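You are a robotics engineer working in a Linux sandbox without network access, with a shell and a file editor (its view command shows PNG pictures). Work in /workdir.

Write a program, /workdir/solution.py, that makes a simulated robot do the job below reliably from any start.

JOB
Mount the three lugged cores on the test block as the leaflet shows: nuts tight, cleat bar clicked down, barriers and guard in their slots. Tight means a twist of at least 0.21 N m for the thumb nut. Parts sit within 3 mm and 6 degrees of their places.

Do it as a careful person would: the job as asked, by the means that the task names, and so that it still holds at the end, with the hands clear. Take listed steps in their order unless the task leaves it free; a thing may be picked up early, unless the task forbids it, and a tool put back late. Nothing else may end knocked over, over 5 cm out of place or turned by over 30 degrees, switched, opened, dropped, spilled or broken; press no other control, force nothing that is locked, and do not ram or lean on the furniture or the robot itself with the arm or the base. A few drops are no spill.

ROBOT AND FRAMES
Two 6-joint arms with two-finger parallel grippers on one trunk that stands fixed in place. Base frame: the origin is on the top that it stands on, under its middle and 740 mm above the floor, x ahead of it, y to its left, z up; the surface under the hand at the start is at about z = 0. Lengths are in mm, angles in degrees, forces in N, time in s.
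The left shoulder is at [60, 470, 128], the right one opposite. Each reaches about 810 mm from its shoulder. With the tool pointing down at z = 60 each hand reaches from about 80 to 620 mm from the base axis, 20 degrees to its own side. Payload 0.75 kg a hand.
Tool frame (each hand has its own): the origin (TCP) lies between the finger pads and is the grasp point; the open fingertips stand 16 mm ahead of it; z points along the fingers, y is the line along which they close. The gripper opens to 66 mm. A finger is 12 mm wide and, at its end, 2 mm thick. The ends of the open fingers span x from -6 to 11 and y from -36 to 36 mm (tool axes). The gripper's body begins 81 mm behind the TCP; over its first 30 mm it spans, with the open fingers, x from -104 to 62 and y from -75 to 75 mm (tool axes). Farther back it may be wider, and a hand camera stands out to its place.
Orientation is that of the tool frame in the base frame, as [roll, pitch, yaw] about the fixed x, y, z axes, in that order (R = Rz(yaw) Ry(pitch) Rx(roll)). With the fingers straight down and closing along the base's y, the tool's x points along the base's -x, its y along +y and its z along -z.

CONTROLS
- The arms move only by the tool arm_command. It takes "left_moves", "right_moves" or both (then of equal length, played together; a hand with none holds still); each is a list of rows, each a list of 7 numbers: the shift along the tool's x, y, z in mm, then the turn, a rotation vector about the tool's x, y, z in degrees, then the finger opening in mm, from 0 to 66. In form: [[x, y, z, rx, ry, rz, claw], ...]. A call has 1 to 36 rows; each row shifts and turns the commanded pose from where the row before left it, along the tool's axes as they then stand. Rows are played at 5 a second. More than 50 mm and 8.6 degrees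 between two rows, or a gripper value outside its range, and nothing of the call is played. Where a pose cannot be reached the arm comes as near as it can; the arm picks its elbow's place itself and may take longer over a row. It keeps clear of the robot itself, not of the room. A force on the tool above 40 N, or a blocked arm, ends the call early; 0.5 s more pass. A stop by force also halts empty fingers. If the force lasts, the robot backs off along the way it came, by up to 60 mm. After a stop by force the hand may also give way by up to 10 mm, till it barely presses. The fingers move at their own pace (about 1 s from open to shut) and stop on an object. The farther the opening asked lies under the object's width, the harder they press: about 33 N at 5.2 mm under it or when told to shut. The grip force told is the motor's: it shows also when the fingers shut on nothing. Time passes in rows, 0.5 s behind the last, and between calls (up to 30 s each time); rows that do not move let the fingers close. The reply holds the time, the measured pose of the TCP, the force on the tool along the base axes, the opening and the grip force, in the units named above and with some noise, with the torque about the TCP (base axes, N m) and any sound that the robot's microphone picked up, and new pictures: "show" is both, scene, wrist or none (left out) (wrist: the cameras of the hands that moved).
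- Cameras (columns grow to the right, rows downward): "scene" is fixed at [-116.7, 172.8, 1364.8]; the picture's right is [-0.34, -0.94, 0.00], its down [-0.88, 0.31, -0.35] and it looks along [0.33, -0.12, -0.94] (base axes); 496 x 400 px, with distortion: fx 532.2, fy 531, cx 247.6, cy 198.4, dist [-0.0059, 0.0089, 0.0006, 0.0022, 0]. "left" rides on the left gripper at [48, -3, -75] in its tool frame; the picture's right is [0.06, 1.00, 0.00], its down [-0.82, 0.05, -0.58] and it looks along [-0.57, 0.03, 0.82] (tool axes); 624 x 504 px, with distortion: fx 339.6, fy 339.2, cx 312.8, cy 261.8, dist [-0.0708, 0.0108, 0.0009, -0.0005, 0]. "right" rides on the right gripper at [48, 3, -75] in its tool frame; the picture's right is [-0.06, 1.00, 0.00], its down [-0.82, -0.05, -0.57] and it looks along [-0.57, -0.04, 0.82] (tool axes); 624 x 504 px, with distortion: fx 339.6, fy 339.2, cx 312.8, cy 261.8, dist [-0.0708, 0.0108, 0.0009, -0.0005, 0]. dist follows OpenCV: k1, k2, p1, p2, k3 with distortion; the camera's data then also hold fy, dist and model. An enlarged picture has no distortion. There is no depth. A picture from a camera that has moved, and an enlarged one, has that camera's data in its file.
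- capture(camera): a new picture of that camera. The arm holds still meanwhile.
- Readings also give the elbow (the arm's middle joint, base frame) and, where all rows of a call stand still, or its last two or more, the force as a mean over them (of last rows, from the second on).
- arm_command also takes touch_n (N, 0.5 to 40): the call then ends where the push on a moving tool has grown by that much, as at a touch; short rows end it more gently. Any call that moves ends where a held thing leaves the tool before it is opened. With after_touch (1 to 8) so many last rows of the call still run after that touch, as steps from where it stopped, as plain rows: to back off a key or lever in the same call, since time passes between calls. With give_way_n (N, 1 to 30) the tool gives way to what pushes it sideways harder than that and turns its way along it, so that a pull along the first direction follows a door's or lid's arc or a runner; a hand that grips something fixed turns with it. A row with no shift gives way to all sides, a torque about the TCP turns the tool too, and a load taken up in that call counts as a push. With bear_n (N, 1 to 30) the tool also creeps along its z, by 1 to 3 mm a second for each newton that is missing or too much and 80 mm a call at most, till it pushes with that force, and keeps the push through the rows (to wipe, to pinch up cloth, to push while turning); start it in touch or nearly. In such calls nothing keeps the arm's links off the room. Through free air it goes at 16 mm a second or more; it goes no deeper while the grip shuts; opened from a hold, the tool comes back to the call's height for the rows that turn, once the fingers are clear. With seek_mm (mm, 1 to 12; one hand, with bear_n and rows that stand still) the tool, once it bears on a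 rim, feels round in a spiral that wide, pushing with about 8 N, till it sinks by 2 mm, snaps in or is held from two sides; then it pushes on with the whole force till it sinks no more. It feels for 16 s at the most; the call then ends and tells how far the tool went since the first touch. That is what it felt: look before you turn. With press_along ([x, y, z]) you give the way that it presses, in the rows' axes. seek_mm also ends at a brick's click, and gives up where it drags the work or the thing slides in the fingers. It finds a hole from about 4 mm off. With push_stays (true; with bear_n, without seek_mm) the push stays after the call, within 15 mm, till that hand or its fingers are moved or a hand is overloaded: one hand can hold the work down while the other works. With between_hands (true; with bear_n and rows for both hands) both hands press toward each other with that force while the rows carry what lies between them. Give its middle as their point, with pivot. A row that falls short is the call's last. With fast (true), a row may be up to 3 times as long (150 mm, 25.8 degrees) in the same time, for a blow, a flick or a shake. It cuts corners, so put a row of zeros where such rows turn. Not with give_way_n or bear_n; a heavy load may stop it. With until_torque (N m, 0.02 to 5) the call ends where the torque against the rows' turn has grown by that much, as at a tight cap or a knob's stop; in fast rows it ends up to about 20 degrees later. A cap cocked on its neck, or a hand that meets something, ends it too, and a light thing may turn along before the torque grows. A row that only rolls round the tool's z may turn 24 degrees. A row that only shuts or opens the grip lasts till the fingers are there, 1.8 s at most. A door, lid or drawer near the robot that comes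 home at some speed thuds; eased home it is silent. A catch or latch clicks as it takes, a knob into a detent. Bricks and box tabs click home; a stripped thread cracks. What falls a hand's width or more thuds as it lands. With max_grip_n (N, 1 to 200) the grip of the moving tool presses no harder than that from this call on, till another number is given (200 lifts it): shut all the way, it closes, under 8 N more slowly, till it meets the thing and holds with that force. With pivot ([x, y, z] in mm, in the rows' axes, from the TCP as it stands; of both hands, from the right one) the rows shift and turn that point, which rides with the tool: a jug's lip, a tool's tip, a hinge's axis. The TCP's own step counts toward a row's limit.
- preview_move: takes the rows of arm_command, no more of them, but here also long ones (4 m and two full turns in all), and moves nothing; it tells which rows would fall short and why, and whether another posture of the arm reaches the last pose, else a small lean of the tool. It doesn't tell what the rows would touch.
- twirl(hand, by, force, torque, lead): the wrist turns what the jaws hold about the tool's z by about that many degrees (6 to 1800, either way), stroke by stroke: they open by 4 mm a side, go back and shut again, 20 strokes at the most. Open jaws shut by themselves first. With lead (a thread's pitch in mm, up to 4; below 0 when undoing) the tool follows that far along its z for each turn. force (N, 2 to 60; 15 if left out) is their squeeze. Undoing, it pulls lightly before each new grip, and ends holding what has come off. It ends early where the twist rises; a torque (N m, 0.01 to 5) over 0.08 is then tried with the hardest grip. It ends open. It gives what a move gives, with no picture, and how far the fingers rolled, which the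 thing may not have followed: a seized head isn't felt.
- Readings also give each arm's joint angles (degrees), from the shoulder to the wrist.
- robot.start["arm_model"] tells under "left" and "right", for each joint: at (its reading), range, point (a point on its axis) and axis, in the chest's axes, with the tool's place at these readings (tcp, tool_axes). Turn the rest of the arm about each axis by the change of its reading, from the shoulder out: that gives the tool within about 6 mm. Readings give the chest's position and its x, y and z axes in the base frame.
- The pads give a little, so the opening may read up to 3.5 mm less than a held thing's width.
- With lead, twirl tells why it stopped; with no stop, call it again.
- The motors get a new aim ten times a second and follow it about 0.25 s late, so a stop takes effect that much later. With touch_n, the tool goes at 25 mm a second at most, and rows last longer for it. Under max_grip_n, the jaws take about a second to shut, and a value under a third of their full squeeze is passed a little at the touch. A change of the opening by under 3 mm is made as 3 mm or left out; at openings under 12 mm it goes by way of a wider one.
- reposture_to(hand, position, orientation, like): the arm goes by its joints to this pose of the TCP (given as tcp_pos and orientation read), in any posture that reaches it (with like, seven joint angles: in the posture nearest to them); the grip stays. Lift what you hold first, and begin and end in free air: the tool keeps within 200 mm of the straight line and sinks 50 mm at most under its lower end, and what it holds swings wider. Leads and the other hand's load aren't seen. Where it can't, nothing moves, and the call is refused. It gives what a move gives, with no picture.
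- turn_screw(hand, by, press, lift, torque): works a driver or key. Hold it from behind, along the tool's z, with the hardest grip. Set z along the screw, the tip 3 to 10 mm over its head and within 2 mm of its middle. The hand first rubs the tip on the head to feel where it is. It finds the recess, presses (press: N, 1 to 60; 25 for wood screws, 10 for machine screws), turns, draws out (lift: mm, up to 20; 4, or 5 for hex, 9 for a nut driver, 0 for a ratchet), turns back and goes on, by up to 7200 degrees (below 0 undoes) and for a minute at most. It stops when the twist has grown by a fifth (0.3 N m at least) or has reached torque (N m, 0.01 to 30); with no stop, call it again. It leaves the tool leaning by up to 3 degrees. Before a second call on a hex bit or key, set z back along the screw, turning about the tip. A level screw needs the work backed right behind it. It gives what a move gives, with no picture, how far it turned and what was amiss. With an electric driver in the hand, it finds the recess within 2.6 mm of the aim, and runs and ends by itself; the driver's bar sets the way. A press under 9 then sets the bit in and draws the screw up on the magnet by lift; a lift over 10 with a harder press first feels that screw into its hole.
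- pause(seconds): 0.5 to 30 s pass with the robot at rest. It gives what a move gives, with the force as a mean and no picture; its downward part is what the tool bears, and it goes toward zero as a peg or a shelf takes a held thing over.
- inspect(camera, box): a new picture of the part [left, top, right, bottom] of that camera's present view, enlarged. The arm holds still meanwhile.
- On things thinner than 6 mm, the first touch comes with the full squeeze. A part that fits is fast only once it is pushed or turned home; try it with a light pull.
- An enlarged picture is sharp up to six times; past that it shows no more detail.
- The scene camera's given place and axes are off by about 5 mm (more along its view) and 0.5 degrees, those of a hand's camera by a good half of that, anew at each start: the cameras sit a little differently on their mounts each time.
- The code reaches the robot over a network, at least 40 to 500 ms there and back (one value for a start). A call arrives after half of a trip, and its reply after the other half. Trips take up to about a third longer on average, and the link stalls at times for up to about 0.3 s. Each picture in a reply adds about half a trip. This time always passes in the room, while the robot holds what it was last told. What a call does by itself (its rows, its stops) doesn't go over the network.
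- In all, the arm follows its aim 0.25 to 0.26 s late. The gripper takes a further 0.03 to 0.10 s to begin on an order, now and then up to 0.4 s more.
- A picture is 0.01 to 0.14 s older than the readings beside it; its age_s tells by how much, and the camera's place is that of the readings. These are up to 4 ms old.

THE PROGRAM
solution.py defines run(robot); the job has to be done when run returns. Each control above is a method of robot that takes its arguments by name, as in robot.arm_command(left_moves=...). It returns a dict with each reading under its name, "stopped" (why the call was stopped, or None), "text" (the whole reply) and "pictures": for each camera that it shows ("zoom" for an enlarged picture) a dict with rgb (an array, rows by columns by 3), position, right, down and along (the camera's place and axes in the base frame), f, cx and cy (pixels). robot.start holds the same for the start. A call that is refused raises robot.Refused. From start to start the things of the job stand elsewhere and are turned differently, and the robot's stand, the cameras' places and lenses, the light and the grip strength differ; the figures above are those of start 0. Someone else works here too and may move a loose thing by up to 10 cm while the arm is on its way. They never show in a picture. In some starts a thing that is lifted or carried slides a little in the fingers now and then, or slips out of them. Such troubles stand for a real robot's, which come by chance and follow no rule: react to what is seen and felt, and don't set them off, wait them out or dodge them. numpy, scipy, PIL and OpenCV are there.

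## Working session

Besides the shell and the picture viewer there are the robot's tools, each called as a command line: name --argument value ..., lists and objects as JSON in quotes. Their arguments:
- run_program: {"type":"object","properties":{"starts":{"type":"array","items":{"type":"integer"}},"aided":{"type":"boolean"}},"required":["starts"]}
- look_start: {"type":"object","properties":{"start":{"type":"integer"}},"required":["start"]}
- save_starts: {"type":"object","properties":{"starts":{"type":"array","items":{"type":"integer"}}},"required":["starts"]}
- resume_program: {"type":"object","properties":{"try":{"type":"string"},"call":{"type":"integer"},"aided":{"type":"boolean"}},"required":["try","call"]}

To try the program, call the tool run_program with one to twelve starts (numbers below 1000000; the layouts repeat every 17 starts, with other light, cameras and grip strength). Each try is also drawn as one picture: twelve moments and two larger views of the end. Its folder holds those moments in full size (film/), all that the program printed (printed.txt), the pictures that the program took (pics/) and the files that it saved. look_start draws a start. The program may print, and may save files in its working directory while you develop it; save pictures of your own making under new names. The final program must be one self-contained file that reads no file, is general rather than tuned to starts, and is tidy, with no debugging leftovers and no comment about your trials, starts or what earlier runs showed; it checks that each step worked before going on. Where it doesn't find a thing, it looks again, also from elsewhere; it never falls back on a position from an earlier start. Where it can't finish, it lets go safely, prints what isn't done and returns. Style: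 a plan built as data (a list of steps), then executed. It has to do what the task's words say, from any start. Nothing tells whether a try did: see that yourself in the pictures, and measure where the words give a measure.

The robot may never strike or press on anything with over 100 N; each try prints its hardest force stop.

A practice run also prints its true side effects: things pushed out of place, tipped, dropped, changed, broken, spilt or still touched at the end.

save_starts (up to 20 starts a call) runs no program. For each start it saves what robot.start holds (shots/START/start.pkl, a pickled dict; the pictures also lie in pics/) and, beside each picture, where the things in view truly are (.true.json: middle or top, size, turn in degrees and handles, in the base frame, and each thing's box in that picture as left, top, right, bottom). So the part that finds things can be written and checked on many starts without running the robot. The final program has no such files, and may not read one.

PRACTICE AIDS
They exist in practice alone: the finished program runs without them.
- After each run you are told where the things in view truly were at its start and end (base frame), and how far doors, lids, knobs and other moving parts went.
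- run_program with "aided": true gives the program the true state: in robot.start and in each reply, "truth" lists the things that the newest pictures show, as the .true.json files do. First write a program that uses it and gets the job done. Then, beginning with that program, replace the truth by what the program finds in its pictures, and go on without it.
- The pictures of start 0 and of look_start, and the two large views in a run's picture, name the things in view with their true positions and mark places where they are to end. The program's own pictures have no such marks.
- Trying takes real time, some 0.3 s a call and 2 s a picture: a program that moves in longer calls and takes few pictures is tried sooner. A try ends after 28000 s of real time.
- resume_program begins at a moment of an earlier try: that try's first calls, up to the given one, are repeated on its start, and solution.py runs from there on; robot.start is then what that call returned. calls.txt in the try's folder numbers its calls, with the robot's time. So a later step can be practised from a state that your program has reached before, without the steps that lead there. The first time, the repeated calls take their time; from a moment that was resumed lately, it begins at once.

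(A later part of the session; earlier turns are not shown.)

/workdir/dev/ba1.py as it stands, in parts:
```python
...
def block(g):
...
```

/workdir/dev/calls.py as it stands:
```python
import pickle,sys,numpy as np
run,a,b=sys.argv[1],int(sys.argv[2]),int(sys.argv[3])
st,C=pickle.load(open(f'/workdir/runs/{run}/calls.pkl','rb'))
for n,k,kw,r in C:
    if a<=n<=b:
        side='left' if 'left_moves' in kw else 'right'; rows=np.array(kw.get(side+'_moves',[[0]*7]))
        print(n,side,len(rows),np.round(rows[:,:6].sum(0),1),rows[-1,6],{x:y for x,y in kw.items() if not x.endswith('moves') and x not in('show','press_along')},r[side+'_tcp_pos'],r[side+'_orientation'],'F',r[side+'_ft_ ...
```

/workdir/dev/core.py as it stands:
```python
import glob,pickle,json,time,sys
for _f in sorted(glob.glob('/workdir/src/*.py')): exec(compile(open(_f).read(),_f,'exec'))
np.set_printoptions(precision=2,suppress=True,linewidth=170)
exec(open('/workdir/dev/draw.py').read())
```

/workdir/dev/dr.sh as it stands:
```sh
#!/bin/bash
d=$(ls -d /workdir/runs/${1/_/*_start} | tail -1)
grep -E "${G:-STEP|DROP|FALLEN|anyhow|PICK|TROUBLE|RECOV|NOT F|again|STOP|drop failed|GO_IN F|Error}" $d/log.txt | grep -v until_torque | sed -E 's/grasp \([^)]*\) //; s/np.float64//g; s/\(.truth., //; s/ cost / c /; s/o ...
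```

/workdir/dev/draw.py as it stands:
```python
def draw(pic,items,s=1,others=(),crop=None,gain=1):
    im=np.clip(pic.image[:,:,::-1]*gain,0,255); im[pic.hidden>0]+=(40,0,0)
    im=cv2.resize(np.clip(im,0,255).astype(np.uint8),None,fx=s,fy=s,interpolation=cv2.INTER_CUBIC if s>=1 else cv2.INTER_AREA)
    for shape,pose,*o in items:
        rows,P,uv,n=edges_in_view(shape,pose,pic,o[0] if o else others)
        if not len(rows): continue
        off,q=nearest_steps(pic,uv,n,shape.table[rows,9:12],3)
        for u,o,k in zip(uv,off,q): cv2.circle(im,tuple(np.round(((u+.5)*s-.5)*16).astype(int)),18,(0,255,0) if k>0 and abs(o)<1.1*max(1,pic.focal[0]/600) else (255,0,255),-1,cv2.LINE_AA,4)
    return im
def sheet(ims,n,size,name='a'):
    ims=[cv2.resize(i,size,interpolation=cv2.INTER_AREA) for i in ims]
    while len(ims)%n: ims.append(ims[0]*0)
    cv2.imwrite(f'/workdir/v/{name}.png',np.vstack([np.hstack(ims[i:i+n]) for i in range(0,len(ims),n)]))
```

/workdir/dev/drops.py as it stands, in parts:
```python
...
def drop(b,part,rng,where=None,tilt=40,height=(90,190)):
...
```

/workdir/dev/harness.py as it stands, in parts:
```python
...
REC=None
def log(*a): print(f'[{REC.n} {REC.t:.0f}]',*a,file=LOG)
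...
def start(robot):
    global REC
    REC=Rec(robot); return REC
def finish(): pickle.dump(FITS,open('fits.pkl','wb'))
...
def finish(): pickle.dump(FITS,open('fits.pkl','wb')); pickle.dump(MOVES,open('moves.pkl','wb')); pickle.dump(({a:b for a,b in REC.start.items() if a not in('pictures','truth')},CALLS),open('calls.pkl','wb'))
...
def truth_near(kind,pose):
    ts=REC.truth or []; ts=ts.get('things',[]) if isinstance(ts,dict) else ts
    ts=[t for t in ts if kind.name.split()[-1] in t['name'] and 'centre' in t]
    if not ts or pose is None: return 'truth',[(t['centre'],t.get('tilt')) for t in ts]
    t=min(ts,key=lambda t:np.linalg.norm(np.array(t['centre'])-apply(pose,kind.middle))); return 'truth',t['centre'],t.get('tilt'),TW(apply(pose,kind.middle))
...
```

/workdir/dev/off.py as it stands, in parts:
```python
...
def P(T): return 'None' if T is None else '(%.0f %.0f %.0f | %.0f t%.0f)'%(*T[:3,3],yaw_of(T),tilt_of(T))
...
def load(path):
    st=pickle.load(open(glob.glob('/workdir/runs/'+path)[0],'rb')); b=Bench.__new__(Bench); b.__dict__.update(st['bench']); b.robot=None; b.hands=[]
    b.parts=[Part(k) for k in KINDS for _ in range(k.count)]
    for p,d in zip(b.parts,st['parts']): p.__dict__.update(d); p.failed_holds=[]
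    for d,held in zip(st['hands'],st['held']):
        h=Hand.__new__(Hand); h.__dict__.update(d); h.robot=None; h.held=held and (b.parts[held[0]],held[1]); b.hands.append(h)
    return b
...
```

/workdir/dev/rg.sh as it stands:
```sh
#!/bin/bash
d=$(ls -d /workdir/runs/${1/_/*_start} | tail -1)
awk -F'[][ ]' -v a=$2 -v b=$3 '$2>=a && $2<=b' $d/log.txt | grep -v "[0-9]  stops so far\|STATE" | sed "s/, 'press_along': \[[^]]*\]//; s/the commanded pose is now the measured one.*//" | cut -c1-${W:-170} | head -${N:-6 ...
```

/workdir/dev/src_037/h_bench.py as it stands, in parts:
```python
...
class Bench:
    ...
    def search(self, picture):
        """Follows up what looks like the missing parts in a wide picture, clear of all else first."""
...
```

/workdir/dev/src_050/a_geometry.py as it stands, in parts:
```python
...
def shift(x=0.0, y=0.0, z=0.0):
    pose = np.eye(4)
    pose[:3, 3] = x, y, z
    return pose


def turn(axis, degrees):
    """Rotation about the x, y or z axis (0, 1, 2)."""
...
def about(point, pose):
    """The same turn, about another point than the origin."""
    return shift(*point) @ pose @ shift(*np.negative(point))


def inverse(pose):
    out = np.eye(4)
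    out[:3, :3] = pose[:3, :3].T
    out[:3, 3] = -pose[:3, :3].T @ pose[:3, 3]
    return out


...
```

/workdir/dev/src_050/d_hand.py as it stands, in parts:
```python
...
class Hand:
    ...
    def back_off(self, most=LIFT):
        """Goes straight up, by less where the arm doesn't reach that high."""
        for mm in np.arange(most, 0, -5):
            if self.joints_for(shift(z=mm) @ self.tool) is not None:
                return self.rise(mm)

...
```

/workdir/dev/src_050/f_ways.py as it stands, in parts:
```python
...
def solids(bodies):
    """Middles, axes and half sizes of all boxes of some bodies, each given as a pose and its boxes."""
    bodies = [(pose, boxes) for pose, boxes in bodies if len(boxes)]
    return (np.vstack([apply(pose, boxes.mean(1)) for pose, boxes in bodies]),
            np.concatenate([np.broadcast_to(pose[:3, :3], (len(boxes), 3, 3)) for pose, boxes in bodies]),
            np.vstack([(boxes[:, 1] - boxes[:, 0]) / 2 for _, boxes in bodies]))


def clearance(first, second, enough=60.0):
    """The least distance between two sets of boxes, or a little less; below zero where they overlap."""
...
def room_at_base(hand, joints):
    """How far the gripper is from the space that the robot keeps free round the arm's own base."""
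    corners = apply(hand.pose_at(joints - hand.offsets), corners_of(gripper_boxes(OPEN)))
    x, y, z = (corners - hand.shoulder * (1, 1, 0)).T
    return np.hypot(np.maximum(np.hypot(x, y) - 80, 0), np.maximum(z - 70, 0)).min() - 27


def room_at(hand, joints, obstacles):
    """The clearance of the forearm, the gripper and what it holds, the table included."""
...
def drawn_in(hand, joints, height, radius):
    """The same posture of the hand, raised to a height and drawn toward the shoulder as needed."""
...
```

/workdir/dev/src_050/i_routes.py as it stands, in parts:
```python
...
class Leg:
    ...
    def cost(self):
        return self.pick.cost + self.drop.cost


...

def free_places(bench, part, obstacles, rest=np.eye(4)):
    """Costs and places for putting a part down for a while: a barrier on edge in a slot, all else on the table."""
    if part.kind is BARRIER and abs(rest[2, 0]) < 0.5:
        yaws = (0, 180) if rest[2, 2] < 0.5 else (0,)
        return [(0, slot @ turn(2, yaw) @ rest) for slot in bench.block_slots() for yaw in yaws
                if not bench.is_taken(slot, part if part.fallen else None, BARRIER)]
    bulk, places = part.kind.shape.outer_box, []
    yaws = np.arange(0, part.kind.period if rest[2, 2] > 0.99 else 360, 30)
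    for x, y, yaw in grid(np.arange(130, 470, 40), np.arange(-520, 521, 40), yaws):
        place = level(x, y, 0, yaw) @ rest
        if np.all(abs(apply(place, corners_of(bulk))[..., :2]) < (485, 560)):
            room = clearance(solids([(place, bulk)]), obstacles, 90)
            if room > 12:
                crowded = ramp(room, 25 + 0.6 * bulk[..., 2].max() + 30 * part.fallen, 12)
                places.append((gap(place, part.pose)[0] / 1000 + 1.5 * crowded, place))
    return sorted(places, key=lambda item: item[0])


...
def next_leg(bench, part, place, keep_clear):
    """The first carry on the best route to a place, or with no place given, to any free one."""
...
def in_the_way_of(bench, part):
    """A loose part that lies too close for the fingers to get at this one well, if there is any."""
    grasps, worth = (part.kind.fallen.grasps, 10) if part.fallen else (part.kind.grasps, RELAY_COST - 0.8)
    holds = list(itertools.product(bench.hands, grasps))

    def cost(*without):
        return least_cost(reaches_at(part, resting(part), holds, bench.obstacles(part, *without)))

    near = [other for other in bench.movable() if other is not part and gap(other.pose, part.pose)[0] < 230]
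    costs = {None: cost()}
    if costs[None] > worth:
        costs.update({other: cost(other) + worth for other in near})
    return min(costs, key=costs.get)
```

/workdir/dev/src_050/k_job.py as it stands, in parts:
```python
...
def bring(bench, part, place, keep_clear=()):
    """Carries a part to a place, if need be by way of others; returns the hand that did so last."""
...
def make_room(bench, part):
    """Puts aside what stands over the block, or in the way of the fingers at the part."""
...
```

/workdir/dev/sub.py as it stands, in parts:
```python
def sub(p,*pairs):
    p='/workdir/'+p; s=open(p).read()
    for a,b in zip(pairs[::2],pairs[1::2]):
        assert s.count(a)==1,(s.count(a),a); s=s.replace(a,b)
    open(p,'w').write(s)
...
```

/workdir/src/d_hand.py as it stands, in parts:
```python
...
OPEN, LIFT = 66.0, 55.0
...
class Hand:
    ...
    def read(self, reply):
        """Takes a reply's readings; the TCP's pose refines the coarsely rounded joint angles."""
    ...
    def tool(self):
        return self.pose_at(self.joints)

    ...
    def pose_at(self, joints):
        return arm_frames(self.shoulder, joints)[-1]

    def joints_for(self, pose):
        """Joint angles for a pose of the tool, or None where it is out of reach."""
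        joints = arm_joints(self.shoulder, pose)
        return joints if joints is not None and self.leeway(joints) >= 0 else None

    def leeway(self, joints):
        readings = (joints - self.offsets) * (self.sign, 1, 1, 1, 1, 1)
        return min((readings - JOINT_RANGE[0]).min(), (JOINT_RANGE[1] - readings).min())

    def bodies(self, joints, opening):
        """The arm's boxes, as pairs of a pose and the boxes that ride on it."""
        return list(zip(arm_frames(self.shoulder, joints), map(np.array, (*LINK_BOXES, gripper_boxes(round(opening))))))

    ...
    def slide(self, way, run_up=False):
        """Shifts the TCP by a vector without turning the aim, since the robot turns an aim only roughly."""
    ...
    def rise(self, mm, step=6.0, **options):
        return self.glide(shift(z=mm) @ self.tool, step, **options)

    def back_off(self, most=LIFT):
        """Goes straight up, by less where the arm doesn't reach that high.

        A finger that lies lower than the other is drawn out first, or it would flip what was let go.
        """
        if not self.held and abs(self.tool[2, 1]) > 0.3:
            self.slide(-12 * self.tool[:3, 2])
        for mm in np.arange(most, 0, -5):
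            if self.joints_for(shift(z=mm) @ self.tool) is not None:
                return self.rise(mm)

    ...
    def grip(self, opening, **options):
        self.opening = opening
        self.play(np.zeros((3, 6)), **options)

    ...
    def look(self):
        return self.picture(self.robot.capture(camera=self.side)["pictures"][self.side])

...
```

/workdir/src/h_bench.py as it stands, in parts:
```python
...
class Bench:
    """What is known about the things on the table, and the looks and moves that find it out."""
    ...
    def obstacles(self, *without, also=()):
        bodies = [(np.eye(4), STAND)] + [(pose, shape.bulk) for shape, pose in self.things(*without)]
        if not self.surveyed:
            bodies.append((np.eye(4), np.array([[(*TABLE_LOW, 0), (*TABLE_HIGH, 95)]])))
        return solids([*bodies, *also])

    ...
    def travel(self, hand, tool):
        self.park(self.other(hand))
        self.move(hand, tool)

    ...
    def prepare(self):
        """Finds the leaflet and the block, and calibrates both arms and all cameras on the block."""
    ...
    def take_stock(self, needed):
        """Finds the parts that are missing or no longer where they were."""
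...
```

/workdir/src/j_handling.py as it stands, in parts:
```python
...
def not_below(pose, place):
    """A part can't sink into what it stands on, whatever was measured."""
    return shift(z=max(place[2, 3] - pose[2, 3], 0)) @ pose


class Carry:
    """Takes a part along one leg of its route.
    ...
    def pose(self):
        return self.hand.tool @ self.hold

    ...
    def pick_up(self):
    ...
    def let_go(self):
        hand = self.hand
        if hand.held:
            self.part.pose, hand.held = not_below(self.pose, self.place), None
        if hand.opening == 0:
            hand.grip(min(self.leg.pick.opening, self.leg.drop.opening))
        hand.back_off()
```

```bash
cd /workdir && G="FALLEN|PICK|TROUBLE" W=170 N=90 dev/dr.sh 053_209 | sed -E 's/FALLEN [a-z]* core \([^)]*\) -> /   seen /; s/PICK [a-z]* core //' | cut -c1-130
```

```text
429 left c 1 4 (388 452 17 | -121 t179.9) -> (407 405 16 | -60 t130.0) RELAY
457    seen (425 370 11 | -61 t102.7) True [415.0, 379.0, 10.0], 103
457 left c 3 3 (425 370 11 | -61 t102.7) -> (445 400 7 | 180 t35.0) RELAY
487    seen (472 401 18 | 81 t179.8) True [466.0, 403.0, 9.0], 180
487 left c 1 4 (472 401 18 | 81 t179.8) -> (407 365 16 | -60 t130.0) RELAY
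515    seen (416 352 17 | -53 t179.6) True [410.0, 353.0, 9.0], 180
515 left c 1 4 (416 352 17 | -53 t179.6) -> (407 405 16 | -60 t130.0) RELAY
546    seen (425 372 10 | -60 t91.3) True [414.0, 381.0, 10.0], 90
546 left c 1 3 (425 372 10 | -60 t91.3) -> (445 400 7 | 180 t35.0) RELAY
575    seen (494 400 9 | -178 t89.7) True [479.0, 402.0, 10.0], 90
575 left c 1 3 (494 400 9 | -178 t89.7) -> (406 397 7 | 30 t35.0) RELAY
605    seen (406 398 5 | 31 t42.5) True [405.0, 402.0, 12.0], 45
605 left c 2 2 (406 398 5 | 31 t42.5) -> (450 480 -0 | 0 t0.0) RELAY
633    seen (450 480 0 | 0 t1.1) False [444.0, 481.0, 9.0], 0
633 left c 0 0 (450 480 0 | 0 t0.0) -> (262 149 32 | -90 t0.0) 
646 TROUBLE in move : the left arm has no clear way
659 left c 0 0 (451 480 0 | 0 t0.0) -> (262 149 32 | -90 t0.0) 
672 TROUBLE in move : the left arm has no clear way
685 left c 0 0 (451 480 0 | 0 t0.0) -> (262 149 32 | -90 t0.0) 
698 TROUBLE in move : the left arm has no clear way
711 left c 0 0 (451 481 0 | 0 t0.0) -> (262 149 32 | -90 t0.0) 
724 TROUBLE in move : the left arm has no clear way
737 left c 0 0 (452 481 0 | 0 t0.0) -> (262 149 32 | -90 t0.0) 
```

```bash
cd /workdir && W=150 N=30 dev/rg.sh 053_209 633 660; ls runs/053_start209; python3 dev/calls.py 053_start209 640 647 60
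```

```text
[633 1564]  anyhow yellow core* [629, 631, 633] 71 (450.5 480.6 -0.3 | 0.7 t1.1) 285 302
[633 1564] FALLEN yellow core (449.5 479.7 7.6) -> (450.5 480.6 0.1 | 0.7 t1.1) False ('truth', [444.0, 481.0, 9.0], 0, '(450.6 480.6 7.6)')
[633 1564] PICK yellow core left grasp (0.0 1.0 20.0 -127.3 127.3 0.0) cost 0.2 0.1 open 40 40 (450.5 480.6 0.0 | 0.7 t0.0) -> (262.7 149.6 32.0 | -90
[635 1576]  part (-0.5 -0.1 -0.8 0.3 -0.1 -0.1) 86 87
[637 1577]  part (0.2 -0.1 0.9 0.0 -0.0 0.1) 83 85
[640 1582]  settled 2 el 107 (-0.4 -0.3 0.1) (-0.3 0.1 -0.0)
[642 1585]  lowered -0.3 True F [2.6, -1.3, 3.1]
[646 1591]  hold (1.3 0.1 -1.8 -0.4 -0.8 -0.4) 40 41 w 16.9
[646 1591] TROUBLE in move : the left arm has no clear way
[648 1592]  hold (1.3 0.1 -1.8 -0.4 -0.8 -0.4) 41 42 w 16.9
[648 1592]    block  41 42 part off (0.1 -0.1 55.1 0.1 0.3 -0.2)
[650 1595]  hold (1.3 0.1 -1.8 -0.4 -0.8 -0.4) 63 74 w 16.9
[650 1595]    block  63 74 part off (1.6 0.1 16.3 -0.2 -0.2 -0.1)
[652 1596]  hold (1.3 0.1 -1.8 -0.4 -0.8 -0.4) 62 73 w 16.9
[652 1596]    block  62 73 part off (0.4 -0.1 7.8 -0.1 -0.2 0.0)
[654 1599]  lowered 1.1 True F [1.1, -0.1, 7.3]
[655 1599]  hold (1.3 0.1 -1.8 -0.4 -0.8 -0.4) 65 73 w 16.9
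[655 1599]    block  65 73 part off (0.7 -0.2 0.6 0.0 -0.4 0.0)
[655 1599]  GO_IN True (0.7 -0.2 0.6 0.0 -0.4 0.0) F [1.1, -0.1, 7.3]
[657 1604] STEP yellow core on its stud
[659 1608] PICK yellow core left grasp (0.0 -0.6 20.3 -123.1 123.1 8.6) cost 0.3 0.3 open 40 40 (451.2 480.4 0.0 | 0.7 t0.0) -> (262.7 149.6 32.0 | -9
calls.pkl
calls.txt
film
film.png
fits.pkl
log.txt
moves.pkl
p
pics
printed.txt
solution.py
state_1.pkl
640 left 5 [-0.2  0.5 -0.9  0.   0.   0. ] 40.0 {} [443.0, 481.6, 36.4] [178.0, -0.5, -84.7] F [4.1, -1.2, 2.1] T [-0.05, 0.14, 0.15] w 40.0 
641 left 6 [-0.2  0.  16.4  0.   0.   0. ] 40.0 {} [442.9, 482.2, 21.8] [178.3, -0.5, -84.7] F [2.3, -1.2, 3.9] T [-0.06, 0.16, 0.14] w 40.0 
642 left 2 [-0.  -0.   1.6  0.   0.   0. ] 40.0 {} [442.4, 482.3, 20.0] [178.3, -0.5, -84.7] F [2.6, -1.3, 3.1] T [-0.04, 0.12, 0.09] w 40.0 
643 left 3 [0. 0. 0. 0. 0. 0.] 0.0 {} [441.7, 482.6, 18.9] [178.1, -0.3, -84.8] F [0.6, 0.0, 3.5] T [-0.07, 0.04, -0.02] w 16.9 
644 left 7 [  0.1  -6.4 -34.2   2.    0.1   0.2] 0.0 {} [441.1, 483.8, 40.7] [178.4, -0.4, -84.9] F [-0.1, -0.2, -7.5] T [0.1, -0.1, 0.08] w 16.9 
645 left 7 [ -0.9   0.7 -33.2   0.    0.    0.1] 0.0 {} [442.1, 484.2, 73.5] [178.3, -0.4, -84.9] F [-1.1, -1.3, -7.2] T [0.06, -0.13, 0.05] w 16.9 
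647 left 2 [ 0.6 -1.3  8.2 -0.7  0.8  0.3] 0.0 {} [444.1, 483.0, 73.5] [178.4, -1.2, -85.4] F [-10.2, -1.3, -0.4] T [0.09, 0.15, 0.07] w 16.9 
```

```bash
cd /workdir/dev && cat > t20.py <<'E'
from off import *
b=load('053_start209/state_1.pkl'); h=b.hands[0]; o=b.hands[1]
M=pickle.load(open('/workdir/runs/053_start209/moves.pkl','rb'))
m=[m for m in M if m[0]==645][0]; h.readings=m[5]-h.offsets; h.width=16.9
part=[p for p in b.parts if p.kind.name=='yellow core'][0]; pose=shift(z=55)@part.pose; part.pose=None
h.held=(part,inverse(h.tool)@pose)
place=b.block@CORE_STEPS['yellow'].place; goal=h.joints_for(shift(z=55)@place@inverse(h.held[1]))
obs=b.obstacles(also=o.bodies(o.joints,o.width)); start=h.joints
print(start.round(),goal.round(),[room_at(h,j,obs) for j in (start,goal)])
levers=np.array([9, 9, 7, 4, 4, 2.2])
for height, radius in itertools.product((0, 110, 150, 190, 240, 300), (900, 350)):
    stops = [start, drawn_in(h, start, height, radius), drawn_in(h, goal, height, radius), goal]
    legs = [np.linspace(a, c, int(np.max(abs(c - a) * levers) / 9) + 2)[1:] for a, c in itertools.pairwise(stops) if not np.allclose(a, c)]
    way=np.vstack(legs); r=np.array([room_at(h,j,obs) for j in way]); k=r.argmin()
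    print(height,radius,[len(l) for l in legs],'min %.0f at %d'%(r[k],k),P(h.pose_at(way[k])),way[k].round(),'base %.0f'%room_at_base(h,way[k]),P(h.pose_at(stops[1])))
E
python3 t20.py
```

```text
Traceback (most recent call last):
  File "/workdir/dev/t20.py", line 9, in <module>
    print(start.round(),goal.round(),[room_at(h,j,obs) for j in (start,goal)])
                        ^^^^^^^^^^
AttributeError: 'NoneType' object has no attribute 'round'
```

```bash
cd /workdir/dev && sed -i 's/^obs=b.obstacles/print(P(pose),P(h.tool),P(place),arm_joints(h.shoulder,shift(z=55)@place@inverse(h.held[1])),JOINT_RANGE,h.offsets)\nobs=b.obstacles/' t20.py && python3 t20.py 2>&1 | head -8; sed -n 105,170p ../src/a_geometry.py
```

```text
(388 452 73 | -122 t180) (449 484 73 | 97 t180) (263 150 32 | -90 t0) [-47.43  69.86  94.41 179.95 164.11  17.81] [[ -76.3  -70.    22.  -120.     8.  -172. ]
 [  63.    67.   165.   120.   123.   172. ]] [-0.36  0.16 -0.23  0.59 -1.58  3.86]
Traceback (most recent call last):
  File "/workdir/dev/t20.py", line 10, in <module>
    print(start.round(),goal.round(),[room_at(h,j,obs) for j in (start,goal)])
                        ^^^^^^^^^^
AttributeError: 'NoneType' object has no attribute 'round'
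def wrap(degrees, period=360.0):
    return (degrees + period / 2) % period - period / 2


def sureness(mm, degrees):
    """Information matrix of a pose that is known to within so many mm and degrees."""
    return np.diag(1 / np.r_[np.broadcast_to(mm, 3), np.broadcast_to(degrees, 3)] ** 2)


# ----------------------------------------------------------------------------------- kinematics

UPPER_ARM = np.array([59.55, 0.0, 300.0])
FOREARM = 300.0
HAND_LENGTH = 199.8
JOINT_RANGE = np.array([[-76.3, -70, 22, -120, 8, -172], [63, 67, 165, 120, 123, 172]])


def arm_frames(shoulder, joints):
    """Frames at the shoulder (two), elbow, wrist (two) and TCP; joint i turns frame i."""
    waist = shift(*shoulder) @ turn(2, joints[0])
    upper = waist @ turn(1, joints[1])
    elbow = upper @ shift(*UPPER_ARM) @ turn(1, joints[2])
    roll = elbow @ shift(z=FOREARM) @ turn(2, joints[3])
    wrist = roll @ turn(1, joints[4])
    return waist, upper, elbow, roll, wrist, wrist @ turn(2, joints[5]) @ shift(z=HAND_LENGTH)


def arm_jacobian(frames, point):
    """Shift of a point of the tool, and the tool's turn, for one degree of each joint."""
    axes = np.array([frame[:3, k] for frame, k in zip(frames, (2, 1, 1, 2, 1, 2))])
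    levers = point - np.array([frame[:3, 3] for frame in frames])
    return np.c_[np.cross(axes, levers) * np.pi / 180, axes].T


def wrist_jacobian(joints):
    """Shift of the wrist for one degree of each of the three big joints."""
    frames = arm_frames(NONE, joints)
    return arm_jacobian(frames, frames[4][:3, 3])[:3, :3]


def arm_loads(joints):
    """The torque, in N m, that the arm's own weight puts on each joint."""
    frames, loads = arm_frames(NONE, joints), np.zeros(6)
    for link, kg, middle in ((1, 0.8, UPPER_ARM / 2), (2, 0.65, FOREARM / 2 * Z), (4, 1.0, 82 * Z)):
        rise = arm_jacobian(frames, apply(frames[link], middle))[2, :link + 1] * 0.18 / np.pi
        loads[:link + 1] -= 9.8 * kg * rise
    return loads


def arm_joints(shoulder, pose):
    """Joint angles, elbow up, that bring the TCP to the pose; None if it is too far away."""
    wrist = pose[:3, 3] - HAND_LENGTH * pose[:3, 2] - shoulder
    upper, bend = np.linalg.norm(UPPER_ARM), np.arctan2(UPPER_ARM[0], UPPER_ARM[2])
    cosine = (wrist @ wrist - upper ** 2 - FOREARM ** 2) / (2 * upper * FOREARM)
    if abs(cosine) > 1:
        return None
    elbow = np.arccos(cosine)
    lean = (np.arctan2(np.hypot(*wrist[:2]), wrist[2])
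            - np.arctan2(FOREARM * np.sin(elbow), upper + FOREARM * cosine))
    arm = np.degrees([np.arctan2(wrist[1], wrist[0]), lean - bend, elbow + bend])
    rest = (turn(2, arm[0]) @ turn(1, arm[1] + arm[2])).T @ pose
    return np.r_[arm, np.degrees([np.arctan2(rest[1, 2], rest[0, 2]),
                                  np.arccos(np.clip(rest[2, 2], -1, 1)),
                                  np.arctan2(rest[2, 1], -rest[2, 0])])]
```

```bash
cd /workdir/dev && sed -i 's/pose=shift(z=55)@part.pose/pose=level(450.5,480.6,55,0.7)/; /^print(P(pose)/d' t20.py && python3 t20.py 2>&1 | head -18
```

```text
[  2.  12. 105.   0.  63. -89.] [-57.   8. 104.   0.  68. -57.] [np.float64(3.812443723220105), np.float64(36.43144246389365)]
0 900 [60] min 2 at 3 (448 457 76 | 91 t180) [ -2.  12. 105.   0.  63. -87.] base 214 (449 484 73 | 97 t180)
0 350 [8, 60, 6] min 2 at 10 (410 464 75 | 93 t180) [ -1.   6. 114.   0.  61. -87.] base 177 (410 482 73 | 97 t180)
110 900 [3, 60, 1] min -5 at 0 (449 484 85 | 97 t180) [  2.  11. 103.   0.  65. -89.] base 217 (449 484 110 | 97 t180)
110 350 [10, 60, 6] min -6 at 2 (438 483 85 | 97 t180) [  2.   9. 106.   0.  64. -89.] base 206 (410 482 110 | 97 t180)
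150 900 [7, 60, 5] min -7 at 0 (450 484 84 | 97 t180) [  2.  11. 103.   0.  65. -89.] base 217 (449 484 150 | 97 t180)
150 350 [13, 60, 8] min -5 at 1 (444 484 86 | 97 t180) [  2.  10. 105.   0.  65. -89.] base 212 (410 482 150 | 97 t180)
190 900 [12, 60, 10] min -6 at 0 (450 484 83 | 97 t180) [  2.  12. 103.   0.  65. -89.] base 217 (449 484 190 | 97 t180)
190 350 [14, 60, 10] min -5 at 0 (447 484 82 | 97 t180) [  2.  11. 104.   0.  65. -89.] base 214 (410 482 190 | 97 t180)
240 900 [19, 60, 17] min -4 at 0 (451 484 82 | 97 t180) [  2.  12. 103.   0.  65. -89.] base 217 (449 484 240 | 97 t180)
240 350 [14, 60, 11] min -6 at 0 (449 484 85 | 97 t180) [  2.  11. 104.   0.  65. -89.] base 216 (410 482 240 | 97 t180)
300 900 [31, 60, 28] min -4 at 1 (454 484 87 | 97 t180) [  2.  12. 102.   0.  66. -89.] base 222 (449 484 300 | 97 t180)
300 350 [23, 60, 22] min -6 at 0 (450 484 83 | 97 t180) [  2.  12. 103.   0.  65. -89.] base 217 (410 482 300 | 97 t180)
```

```bash
cd /workdir && cat > solution.py <<'E'
exec(open('/workdir/dev/harness.py').read())
PLAN=PLAN[:2]
CNT=[0]
def let_go(self):
    hand=self.hand
    def snap(t):
        hand.look(); log('SNAP',t,REC.n,P(hand.tool),'F',hand.reply[hand.side+'_ft_force'],truth_near(self.kind,self.place))
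    snap('held')
    self.part.pose, hand.held = not_below(self.pose, self.place), None
    hand.grip(min(self.leg.pick.opening, self.leg.drop.opening)); snap('open')
    hand.slide(-12 * hand.tool[:3, 2]); snap('out')
    hand.rise(40); snap('up')
    CNT[0]+=1
    if CNT[0]==3: raise KeyError('end')
Carry.let_go=let_go
_r=run
def run(robot):
    try: _r(robot,'051_start209/state_b428.pkl')
    except KeyError: pass
E
```

```text
(no output)
```

resume_program --try "051_start209" --call 428 --aided true

```text
start 209: the program ran to its end; ended at 1212 s after 92 calls; force stops 0; side effects: none; picture: runs/054_start209/film.png
truly, at the start (base frame, mm): lugged core middle [308.0, 343.0, 9.0], turned 93.0 degrees; lugged core middle [245.0, 414.0, 9.0], turned -87.0 degrees; lugged core middle [206.0, 521.0, 9.0], turned -28.0 degrees; phase barrier middle [258.0, -72.0, 42.0], turned -77.0 degrees; phase barrier middle [271.0, -130.0, 42.0], turned -77.0 degrees; terminal guard middle [465.0, 565.0, 47.0], turned -10.0 degrees; thumb nut middle [288.0, -206.0, 9.0], turned -70.0 degrees; thumb nut middle [106.0, -94.0, 9.0], turned 140.0 degrees; thumb nut middle [176.0, -145.0, 9.0], turned 93.0 degrees; cleat bar middle [449.0, 144.0, 12.0], turned 113.0 degrees; slotted plywood holder middle [264.0, -101.0, 13.0], turned -77.0 degrees; leaflet middle [634.0, 180.0, 133.0], turned -90.0 degrees
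truly, at the end (base frame, mm): lugged core middle [446.0, 402.0, 9.0], turned -179.0 degrees; lugged core middle [245.0, 414.0, 9.0], turned -87.0 degrees; lugged core middle [258.0, 225.0, 41.0], turned -90.0 degrees; phase barrier middle [258.0, -72.0, 42.0], turned -77.0 degrees; phase barrier middle [271.0, -130.0, 42.0], turned -77.0 degrees; terminal guard middle [465.0, 565.0, 47.0], turned -10.0 degrees; thumb nut middle [288.0, -206.0, 9.0], turned -70.0 degrees; thumb nut middle [106.0, -94.0, 9.0], turned 140.0 degrees; thumb nut middle [176.0, -145.0, 9.0], turned 93.0 degrees; cleat bar middle [449.0, 144.0, 12.0], turned 113.0 degrees; leaflet middle [634.0, 180.0, 133.0], turned -90.0 degrees
```

```bash
cd /workdir && grep -E "SNAP|PICK|lowered" runs/054_start209/log.txt | cut -c1-200
```

```text
[429 0] PICK yellow core left grasp (-2.1 -9.0 -2.7 -6.3 22.0 90.5) cost 1.2 4.6 open 40 26 (388.3 452.0 17.9 | -121.7 t179.9) -> (407.1 405.0 16.6 | -60.0 t130.0) RELAY
[439 1034]  lowered -0.6 True F [0.7, -1.9, 4.6]
[450 1064]  lowered 4.6 True F [-4.8, -1.7, -0.6]
[451 1064] SNAP held 451 (398.5 401.7 23.4 | 74.7 t137.5) F [-4.8, -1.7, -0.6] ('truth', [403.0, 400.0, 15.0], 131, '(410.0 400.0 11.8)')
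[453 1066] SNAP open 453 (399.3 401.2 24.5 | 74.1 t137.1) F [-3.4, -1.5, 4.0] ('truth', [413.0, 383.0, 10.0], 103, '(410.0 400.0 11.8)')
[455 1068] SNAP out 455 (395.0 406.2 31.1 | 74.4 t137.2) F [8.5, -0.6, -4.4] ('truth', [413.0, 383.0, 10.0], 103, '(410.0 400.0 11.8)')
[457 1071] SNAP up 457 (394.0 408.5 70.2 | 75.0 t137.6) F [-0.7, -0.1, -6.7] ('truth', [413.0, 383.0, 10.0], 103, '(410.0 400.0 11.8)')
[463 1086] PICK yellow core left grasp (13.3 1.0 11.3 76.6 -76.6 -64.3) cost 3.2 3.3 open 32 32 (424.4 375.0 11.4 | -60.1 t103.5) -> (406.3 397.8 7.8 | -150.0 t35.0) RELAY
[472 1119]  lowered 1.6 True F [-0.5, 0.4, 11.7]
[481 1138]  lowered -1.0 True F [1.1, 0.4, 3.4]
[482 1138] SNAP held 482 (404.1 395.6 21.7 | 121.6 t136.0) F [1.1, 0.4, 3.4] ('truth', [403.0, 402.0, 14.0], 44, '(410.0 400.0 14.0)')
[484 1140] SNAP open 484 (406.0 396.5 24.0 | 121.5 t135.3) F [2.4, 0.5, 4.9] ('truth', [404.0, 403.0, 12.0], 45, '(410.0 400.0 14.0)')
[486 1142] SNAP out 486 (398.6 390.6 30.2 | 122.0 t136.1) F [6.5, -2.6, -5.5] ('truth', [404.0, 403.0, 12.0], 45, '(410.0 400.0 14.0)')
[488 1144] SNAP up 488 (398.6 390.9 70.0 | 122.6 t135.7) F [-0.8, 2.1, -6.8] ('truth', [404.0, 403.0, 12.0], 45, '(410.0 400.0 14.0)')
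[495 1164] PICK yellow core left grasp (4.1 5.0 20.2 111.4 -105.4 -1.9) cost 2.8 2.7 open 32 32 (404.7 398.2 5.6 | -151.0 t47.0) -> (450.0 400.0 -0.2 | 180.0 t0.0) RELAY
[504 1190]  lowered 1.0 True F [4.3, -2.0, 8.5]
[513 1205]  lowered 2.0 True F [1.0, -1.4, 9.5]
[514 1205] SNAP held 514 (447.3 395.9 19.0 | 178.3 t153.5) F [1.0, -1.4, 9.5] ('truth', [444.0, 402.0, 10.0], 1, '(450.0 400.0 7.3)')
[516 1207] SNAP open 516 (452.5 395.9 21.2 | 173.7 t153.0) F [3.8, -0.8, 5.8] ('truth', [446.0, 402.0, 9.0], 0, '(450.0 400.0 7.3)')
[518 1209] SNAP out 518 (441.0 397.6 24.3 | -174.4 t154.2) F [-0.8, 1.4, -6.0] ('truth', [446.0, 402.0, 9.0], 0, '(450.0 400.0 7.3)')
[520 1211] SNAP up 520 (440.4 397.9 63.8 | -172.8 t154.2) F [-1.2, 0.9, -6.0] ('truth', [446.0, 402.0, 9.0], 0, '(450.0 400.0 7.3)')
```

```bash
cd /workdir && cat > /tmp/e2.py <<'E'
exec(open('/workdir/dev/sub.py').read())
sub('src/d_hand.py',
'''        """Goes straight up, by less where the arm doesn't reach that high.

        A finger that lies lower than the other is drawn out first, or it would flip what was let go.
        """
        if not self.held and abs(self.tool[2, 1]) > 0.3:
            self.slide(-12 * self.tool[:3, 2])
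''','''        """Goes straight up, by less where the arm doesn't reach that high."""
''')
sub('src/j_handling.py',
'''    def let_go(self):
        hand = self.hand
''','''    def let_go(self):
        """Where one finger lies under the part, they open only a little and draw out, or it would roll off."""
        hand = self.hand
''',
'''        if hand.opening == 0:
            hand.grip(min(''','''        if hand.opening == 0 and abs(hand.tool[2, 1]) > 0.3:
            hand.grip(min(self.grasp.width + 3, OPEN))
            hand.slide(-12 * hand.tool[:3, 2])
        elif hand.opening == 0:
            hand.grip(min(''')
sub('src/i_routes.py',
'''            room = clearance(solids([(place, bulk)]), obstacles, 90)
''','''            room = clearance(solids(and_above(place, bulk)), obstacles, 90)
''',
'''def free_places(''','''def and_above(pose, boxes):
    """A body, and the space that it passes through when it is lifted."""
    return [(shift(z=z) @ pose, boxes) for z in (0, 35, 70)]


def free_places(''',
'''    """A loose part that lies too close for the fingers to get at this one well, if there is any."""''',
'''    """A loose part that overhangs this one, or lies too close for the fingers to get at it well, if there is any."""''',
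'''    costs = {None: cost()}
''','''    lifted = solids(and_above(part.pose, part.kind.shape.boxes)[1:])
    for other in near:
        if clearance(lifted, solids([(other.pose, other.kind.shape.boxes)])) < 0:
            return other
    costs = {None: cost()}
''')
E
python3 /tmp/e2.py; awk 'length>120' src/*.py
cat > dev/flip.py <<'E'
"""practice: tips a core over again and again, and counts the carries that right it"""
CYCLES=[5]
def run(robot):
    robot=start(robot)
    try:
        b=Bench(robot); b.prepare(); b.take_stock(CORES['red']); rng=np.random.default_rng(int(abs(b.block[0,3])*100))
        for cycle in range(CYCLES[0]):
            part=[p for p in b.parts if p.kind in CORES.values()][cycle%3]
            try:
                leg=next_leg(b,part,None,()); c=Carry(b,part,leg); c.pick_up(); h=c.hand
                spots=free_places(b,part,b.obstacles(part,also=[(b.block,WORK_ROOM)]))
                for _,spot in spots:
                    t=shift(z=45)@spot@about((0,0,9),turn(1,rng.choice([-55,55])))@inverse(c.hold)
                    if h.joints_for(t) is not None and h.leeway(h.joints_for(t))>5 and room_at(h,h.joints_for(t),b.obstacles())>22: break
                b.travel(h,t); part.last_seen=c.pose[:3,3]*(1,1,0); h.held=None; h.grip(50); part.fallen=True; log('DROP')
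                for k in range(4):
                    b.take_stock(part.kind)
                    if not part.fallen or part.pose is None: break
                    try: make_room(b,part); bring(b,part,None)
                    except Trouble as e: log('again',e)
                log('RIGHTED',part.fallen,P(part.pose))
                if part.pose is None or part.fallen: break
            except Trouble as e: log('again',e); b.take_stock(part.kind)
    except Exception: log(traceback.format_exc()); raise
    finally: log('FINISHED'); finish()
E
cat > solution.py <<'E'
exec(open('/workdir/dev/harness.py').read())
exec(open('/workdir/dev/flip.py').read())
E
python3 -c "
import glob
for f in sorted(glob.glob('src/*.py')): exec(compile(open(f).read(),f,'exec'))
print('ok')"
```

```text
ok
```

run_program --starts '[210,211,212,213]' --aided true

```text
start 210: the program crashed; ended at 183 s after 72 calls; force stops 0; side effects: lug red is still touched; picture: runs/055_start210/film.png
truly, at the start (base frame, mm): lugged core middle [117.0, -71.0, 9.0], turned -160.0 degrees; lugged core middle [287.0, 130.0, 9.0], turned -113.0 degrees; lugged core middle [141.0, 217.0, 9.0], turned -141.0 degrees; phase barrier middle [393.0, -321.0, 42.0], turned -93.0 degrees; phase barrier middle [389.0, -380.0, 42.0], turned -93.0 degrees; terminal guard middle [485.0, 112.0, 47.0], turned 96.0 degrees; thumb nut middle [118.0, -270.0, 9.0], turned -132.0 degrees; thumb nut middle [244.0, -332.0, 9.0], turned -119.0 degrees; thumb nut middle [490.0, -160.0, 9.0], turned 18.0 degrees; cleat bar middle [336.0, -243.0, 12.0], turned 1.0 degrees; slotted plywood holder middle [391.0, -350.0, 13.0], turned -93.0 degrees; leaflet middle [662.0, -147.0, 133.0],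 turned -96.0 degrees
truly, at the end (base frame, mm): lugged core middle [117.0, -71.0, 9.0], turned -160.0 degrees; lugged core middle [287.0, 130.0, 9.0], turned -113.0 degrees; lugged core middle [141.0, 217.0, 62.0], turned -141.0 degrees; phase barrier middle [393.0, -321.0, 42.0], turned -93.0 degrees; phase barrier middle [389.0, -380.0, 42.0], turned -93.0 degrees; terminal guard middle [485.0, 112.0, 47.0], turned 96.0 degrees; thumb nut middle [118.0, -270.0, 9.0], turned -132.0 degrees; thumb nut middle [244.0, -332.0, 9.0], turned -119.0 degrees; thumb nut middle [490.0, -160.0, 9.0], turned 18.0 degrees; cleat bar middle [336.0, -243.0, 12.0], turned 1.0 degrees; slotted plywood holder middle [391.0, -350.0, 13.0], turned -93.0 degrees
Traceback (most recent call last):
  File "<string>", line 11, in run
  File "/workdir/src/i_routes.py", line 68, in free_places
    places.append((gap(place, part.pose)[0] / 1000 + 1.5 * crowded, place))
                   ~~~^^^^^^^^^^^^^^^^^^
  File "/workdir/src/a_geometry.py", line 93, in gap
    twist = between(a, b)
  File "/workdir/src/a_geometry.py", line 88, in between
    return to_twist(inverse(a) @ b)
                    ~~~~~~~~~~~^~~
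ValueError: matmul: Input operand 1 does not have enough dimensions (has 0, gufunc core with signature (n?,k),(k,m?)->(n?,m?) requires 1)

start 211: the program crashed; ended at 199 s after 72 calls; force stops 0; side effects: lug red is still touched; picture: runs/055_start211/film.png
truly, at the start (base frame, mm): lugged core middle [482.0, 135.0, 9.0], turned -14.0 degrees; lugged core middle [202.0, 175.0, 9.0], turned -9.0 degrees; lugged core middle [409.0, 277.0, 9.0], turned 60.0 degrees; phase barrier middle [347.0, -92.0, 42.0], turned -78.0 degrees; phase barrier middle [360.0, -151.0, 42.0], turned -78.0 degrees; terminal guard middle [493.0, 498.0, 47.0], turned -22.0 degrees; thumb nut middle [450.0, -250.0, 9.0], turned -6.0 degrees; thumb nut middle [191.0, -178.0, 9.0], turned 143.0 degrees; thumb nut middle [144.0, 77.0, 9.0], turned 9.0 degrees; cleat bar middle [136.0, -302.0, 12.0], turned -47.0 degrees; slotted plywood holder middle [353.0, -121.0, 13.0], turned -78.0 degrees; leaflet middle [650.0, 77.0, 133.0], turned -89.0 degrees
truly, at the end (base frame, mm): lugged core middle [482.0, 135.0, 9.0], turned -14.0 degrees; lugged core middle [202.0, 175.0, 9.0], turned -9.0 degrees; lugged core middle [410.0, 278.0, 62.0], turned 59.0 degrees; phase barrier middle [347.0, -92.0, 42.0], turned -78.0 degrees; phase barrier middle [360.0, -151.0, 42.0], turned -78.0 degrees; terminal guard middle [493.0, 498.0, 47.0], turned -22.0 degrees; thumb nut middle [450.0, -250.0, 9.0], turned -6.0 degrees; thumb nut middle [191.0, -178.0, 9.0], turned 143.0 degrees; thumb nut middle [144.0, 77.0, 9.0], turned 9.0 degrees; cleat bar middle [136.0, -302.0, 12.0], turned -47.0 degrees; leaflet middle [650.0, 77.0, 133.0], turned -89.0 degrees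; slotted plywood holder middle [353.0, -121.0, 13.0], turned -78.0 degrees
Traceback (most recent call last):
  File "<string>", line 11, in run
  File "/workdir/src/i_routes.py", line 68, in free_places
    places.append((gap(place, part.pose)[0] / 1000 + 1.5 * crowded, place))
                   ~~~^^^^^^^^^^^^^^^^^^
  File "/workdir/src/a_geometry.py", line 93, in gap
    twist = between(a, b)
  File "/workdir/src/a_geometry.py", line 88, in between
    return to_twist(inverse(a) @ b)
                    ~~~~~~~~~~~^~~
ValueError: matmul: Input operand 1 does not have enough dimensions (has 0, gufunc core with signature (n?,k),(k,m?)->(n?,m?) requires 1)

start 212: the program crashed; ended at 182 s after 72 calls; force stops 0; side effects: lug red is still touched; picture: runs/055_start212/film.png
truly, at the start (base frame, mm): lugged core middle [370.0, 201.0, 9.0], turned -75.0 degrees; lugged core middle [332.0, 270.0, 9.0], turned -95.0 degrees; lugged core middle [207.0, 412.0, 9.0], turned 133.0 degrees; phase barrier middle [286.0, -214.0, 42.0], turned -110.0 degrees; phase barrier middle [266.0, -270.0, 42.0], turned -110.0 degrees; terminal guard middle [495.0, 391.0, 47.0], turned 74.0 degrees; thumb nut middle [204.0, -11.0, 9.0], turned 15.0 degrees; thumb nut middle [162.0, -244.0, 9.0], turned -93.0 degrees; thumb nut middle [172.0, -149.0, 9.0], turned 83.0 degrees; cleat bar middle [481.0, -97.0, 12.0], turned 71.0 degrees; slotted plywood holder middle [276.0, -242.0, 13.0], turned -110.0 degrees; leaflet middle [665.0, -6.0, 133.0], turned -89.0 degrees
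truly, at the end (base frame, mm): lugged core middle [370.0, 201.0, 9.0], turned -75.0 degrees; lugged core middle [332.0, 270.0, 9.0], turned -95.0 degrees; lugged core middle [208.0, 415.0, 56.0], turned 133.0 degrees; phase barrier middle [286.0, -214.0, 42.0], turned -110.0 degrees; phase barrier middle [266.0, -270.0, 42.0], turned -110.0 degrees; terminal guard middle [495.0, 391.0, 47.0], turned 74.0 degrees; thumb nut middle [204.0, -11.0, 9.0], turned 15.0 degrees; thumb nut middle [162.0, -244.0, 9.0], turned -93.0 degrees; thumb nut middle [172.0, -149.0, 9.0], turned 83.0 degrees; cleat bar middle [481.0, -97.0, 12.0], turned 71.0 degrees; slotted plywood holder middle [276.0, -242.0, 13.0], turned -110.0 degrees
Traceback (most recent call last):
  File "<string>", line 11, in run
  File "/workdir/src/i_routes.py", line 68, in free_places
    places.append((gap(place, part.pose)[0] / 1000 + 1.5 * crowded, place))
                   ~~~^^^^^^^^^^^^^^^^^^
  File "/workdir/src/a_geometry.py", line 93, in gap
    twist = between(a, b)
  File "/workdir/src/a_geometry.py", line 88, in between
    return to_twist(inverse(a) @ b)
                    ~~~~~~~~~~~^~~
ValueError: matmul: Input operand 1 does not have enough dimensions (has 0, gufunc core with signature (n?,k),(k,m?)->(n?,m?) requires 1)

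start 213: the program crashed; ended at 185 s after 73 calls; force stops 0; side effects: lug red is still touched; picture: runs/055_start213/film.png
truly, at the start (base frame, mm): lugged core middle [502.0, -45.0, 9.0], turned -14.0 degrees; lugged core middle [132.0, 189.0, 9.0], turned -92.0 degrees; lugged core middle [168.0, 303.0, 9.0], turned -106.0 degrees; phase barrier middle [367.0, -182.0, 42.0], turned -92.0 degrees; phase barrier middle [364.0, -242.0, 42.0], turned -92.0 degrees; terminal guard middle [491.0, 401.0, 47.0], turned -109.0 degrees; thumb nut middle [169.0, 1.0, 9.0], turned 164.0 degrees; thumb nut middle [269.0, -226.0, 9.0], turned -24.0 degrees; thumb nut middle [43.0, -243.0, 9.0], turned -2.0 degrees; cleat bar middle [469.0, -293.0, 12.0], turned 77.0 degrees; slotted plywood holder middle [365.0, -212.0, 13.0], turned -92.0 degrees; leaflet middle [650.0, 20.0, 133.0], turned -90.0 degrees
truly, at the end (base frame, mm): lugged core middle [502.0, -45.0, 9.0], turned -14.0 degrees; lugged core middle [132.0, 189.0, 9.0], turned -92.0 degrees; lugged core middle [168.0, 305.0, 65.0], turned -105.0 degrees; phase barrier middle [367.0, -182.0, 42.0], turned -92.0 degrees; phase barrier middle [364.0, -242.0, 42.0], turned -92.0 degrees; terminal guard middle [491.0, 401.0, 47.0], turned -109.0 degrees; thumb nut middle [169.0, 1.0, 9.0], turned 164.0 degrees; thumb nut middle [269.0, -226.0, 9.0], turned -24.0 degrees; thumb nut middle [43.0, -243.0, 9.0], turned -2.0 degrees; cleat bar middle [469.0, -293.0, 12.0], turned 77.0 degrees; slotted plywood holder middle [365.0, -212.0, 13.0], turned -92.0 degrees
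Traceback (most recent call last):
  File "<string>", line 11, in run
  File "/workdir/src/i_routes.py", line 68, in free_places
    places.append((gap(place, part.pose)[0] / 1000 + 1.5 * crowded, place))
                   ~~~^^^^^^^^^^^^^^^^^^
  File "/workdir/src/a_geometry.py", line 93, in gap
    twist = between(a, b)
  File "/workdir/src/a_geometry.py", line 88, in between
    return to_twist(inverse(a) @ b)
                    ~~~~~~~~~~~^~~
ValueError: matmul: Input operand 1 does not have enough dimensions (has 0, gufunc core with signature (n?,k),(k,m?)->(n?,m?) requires 1)
```

```bash
cd /workdir && python3 - <<'E'
s=open('dev/flip.py').read()
s=s.replace("leg=next_leg(b,part,None,()); c=Carry(b,part,leg); c.pick_up(); h=c.hand\n                spots=free_places(b,part,b.obstacles(part,also=[(b.block,WORK_ROOM)]))","spots=free_places(b,part,b.obstacles(part,also=[(b.block,WORK_ROOM)]))\n                leg=next_leg(b,part,None,()); c=Carry(b,part,leg); c.pick_up(); h=c.hand")
open('dev/flip.py','w').write(s)
E
grep -n "spots=" dev/flip.py | cut -c1-80
```

```text
10:                spots=free_places(b,part,b.obstacles(part,also=[(b.block,WORK
```

run_program --starts '[212]' --aided true

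```text
start 212: the program ran to its end; ended at 922 s after 372 calls; force stops 0; side effects: none; picture: runs/056_start212/film.png
truly, at the start (base frame, mm): lugged core middle [370.0, 201.0, 9.0], turned -75.0 degrees; lugged core middle [332.0, 270.0, 9.0], turned -95.0 degrees; lugged core middle [207.0, 412.0, 9.0], turned 133.0 degrees; phase barrier middle [286.0, -214.0, 42.0], turned -110.0 degrees; phase barrier middle [266.0, -270.0, 42.0], turned -110.0 degrees; terminal guard middle [495.0, 391.0, 47.0], turned 74.0 degrees; thumb nut middle [204.0, -11.0, 9.0], turned 15.0 degrees; thumb nut middle [162.0, -244.0, 9.0], turned -93.0 degrees; thumb nut middle [172.0, -149.0, 9.0], turned 83.0 degrees; cleat bar middle [481.0, -97.0, 12.0], turned 71.0 degrees; slotted plywood holder middle [276.0, -242.0, 13.0], turned -110.0 degrees; leaflet middle [665.0, -6.0, 133.0], turned -89.0 degrees
truly, at the end (base frame, mm): lugged core middle [281.0, 466.0, 9.0], turned 73.0 degrees; lugged core middle [349.0, 328.0, 9.0], turned 50.0 degrees; lugged core middle [188.0, 250.0, 9.0], turned 102.0 degrees; phase barrier middle [286.0, -214.0, 42.0], turned -110.0 degrees; phase barrier middle [266.0, -270.0, 42.0], turned -110.0 degrees; terminal guard middle [495.0, 391.0, 47.0], turned 74.0 degrees; thumb nut middle [204.0, -11.0, 9.0], turned 15.0 degrees; thumb nut middle [162.0, -244.0, 9.0], turned -93.0 degrees; thumb nut middle [172.0, -149.0, 9.0], turned 83.0 degrees; cleat bar middle [481.0, -97.0, 12.0], turned 71.0 degrees; slotted plywood holder middle [276.0, -242.0, 13.0], turned -110.0 degrees
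```

```bash
cd /workdir && cat > dev/fl.py <<'E'
import sys,glob,re
for d in sorted(glob.glob(f'/workdir/runs/{sys.argv[1]}_start*')):
    out=''
    for l in open(d+'/log.txt'):
        b=l.split(']',1)[-1].strip(); n=l[1:l.index(' ')] if l[0]=='[' else ''
        if b.startswith('DROP'): out+=f' |@{n}'
        elif b.startswith('FALLEN'):
            m=re.search(r"\], (\d+), '",b); out+=' '+(m.group(1) if m else '?')
        elif b.startswith('PICK') and '|' in out:
            m=re.search(r'-> \(.*t([\d.]+)\)',b); out+='>(%.0f)'%float(m.group(1))
        elif b.startswith('TROUBLE'): out+=f' <{n}:'+b.split(':',1)[1].strip()[:40]+'>'
        elif 'STOP' in b and 'until' not in b: out+=f' [STOP{n}]'
        elif b.startswith('Traceback'): out+=' CRASH'
    print(d.split('/')[-1],out)
E
python3 dev/fl.py 056
```

```text
056_start212  <71:the left arm can't reach that far> <109:the red core slipped out of the fingers> 180 |@218 180>(130) [STOP241] <241:the blue core slipped out of the fingers> 0>(0) |@269 135 135>(100) 103>(35) 45>(0) [STOP359] <359:the red core slipped out of the fingers> 0
```

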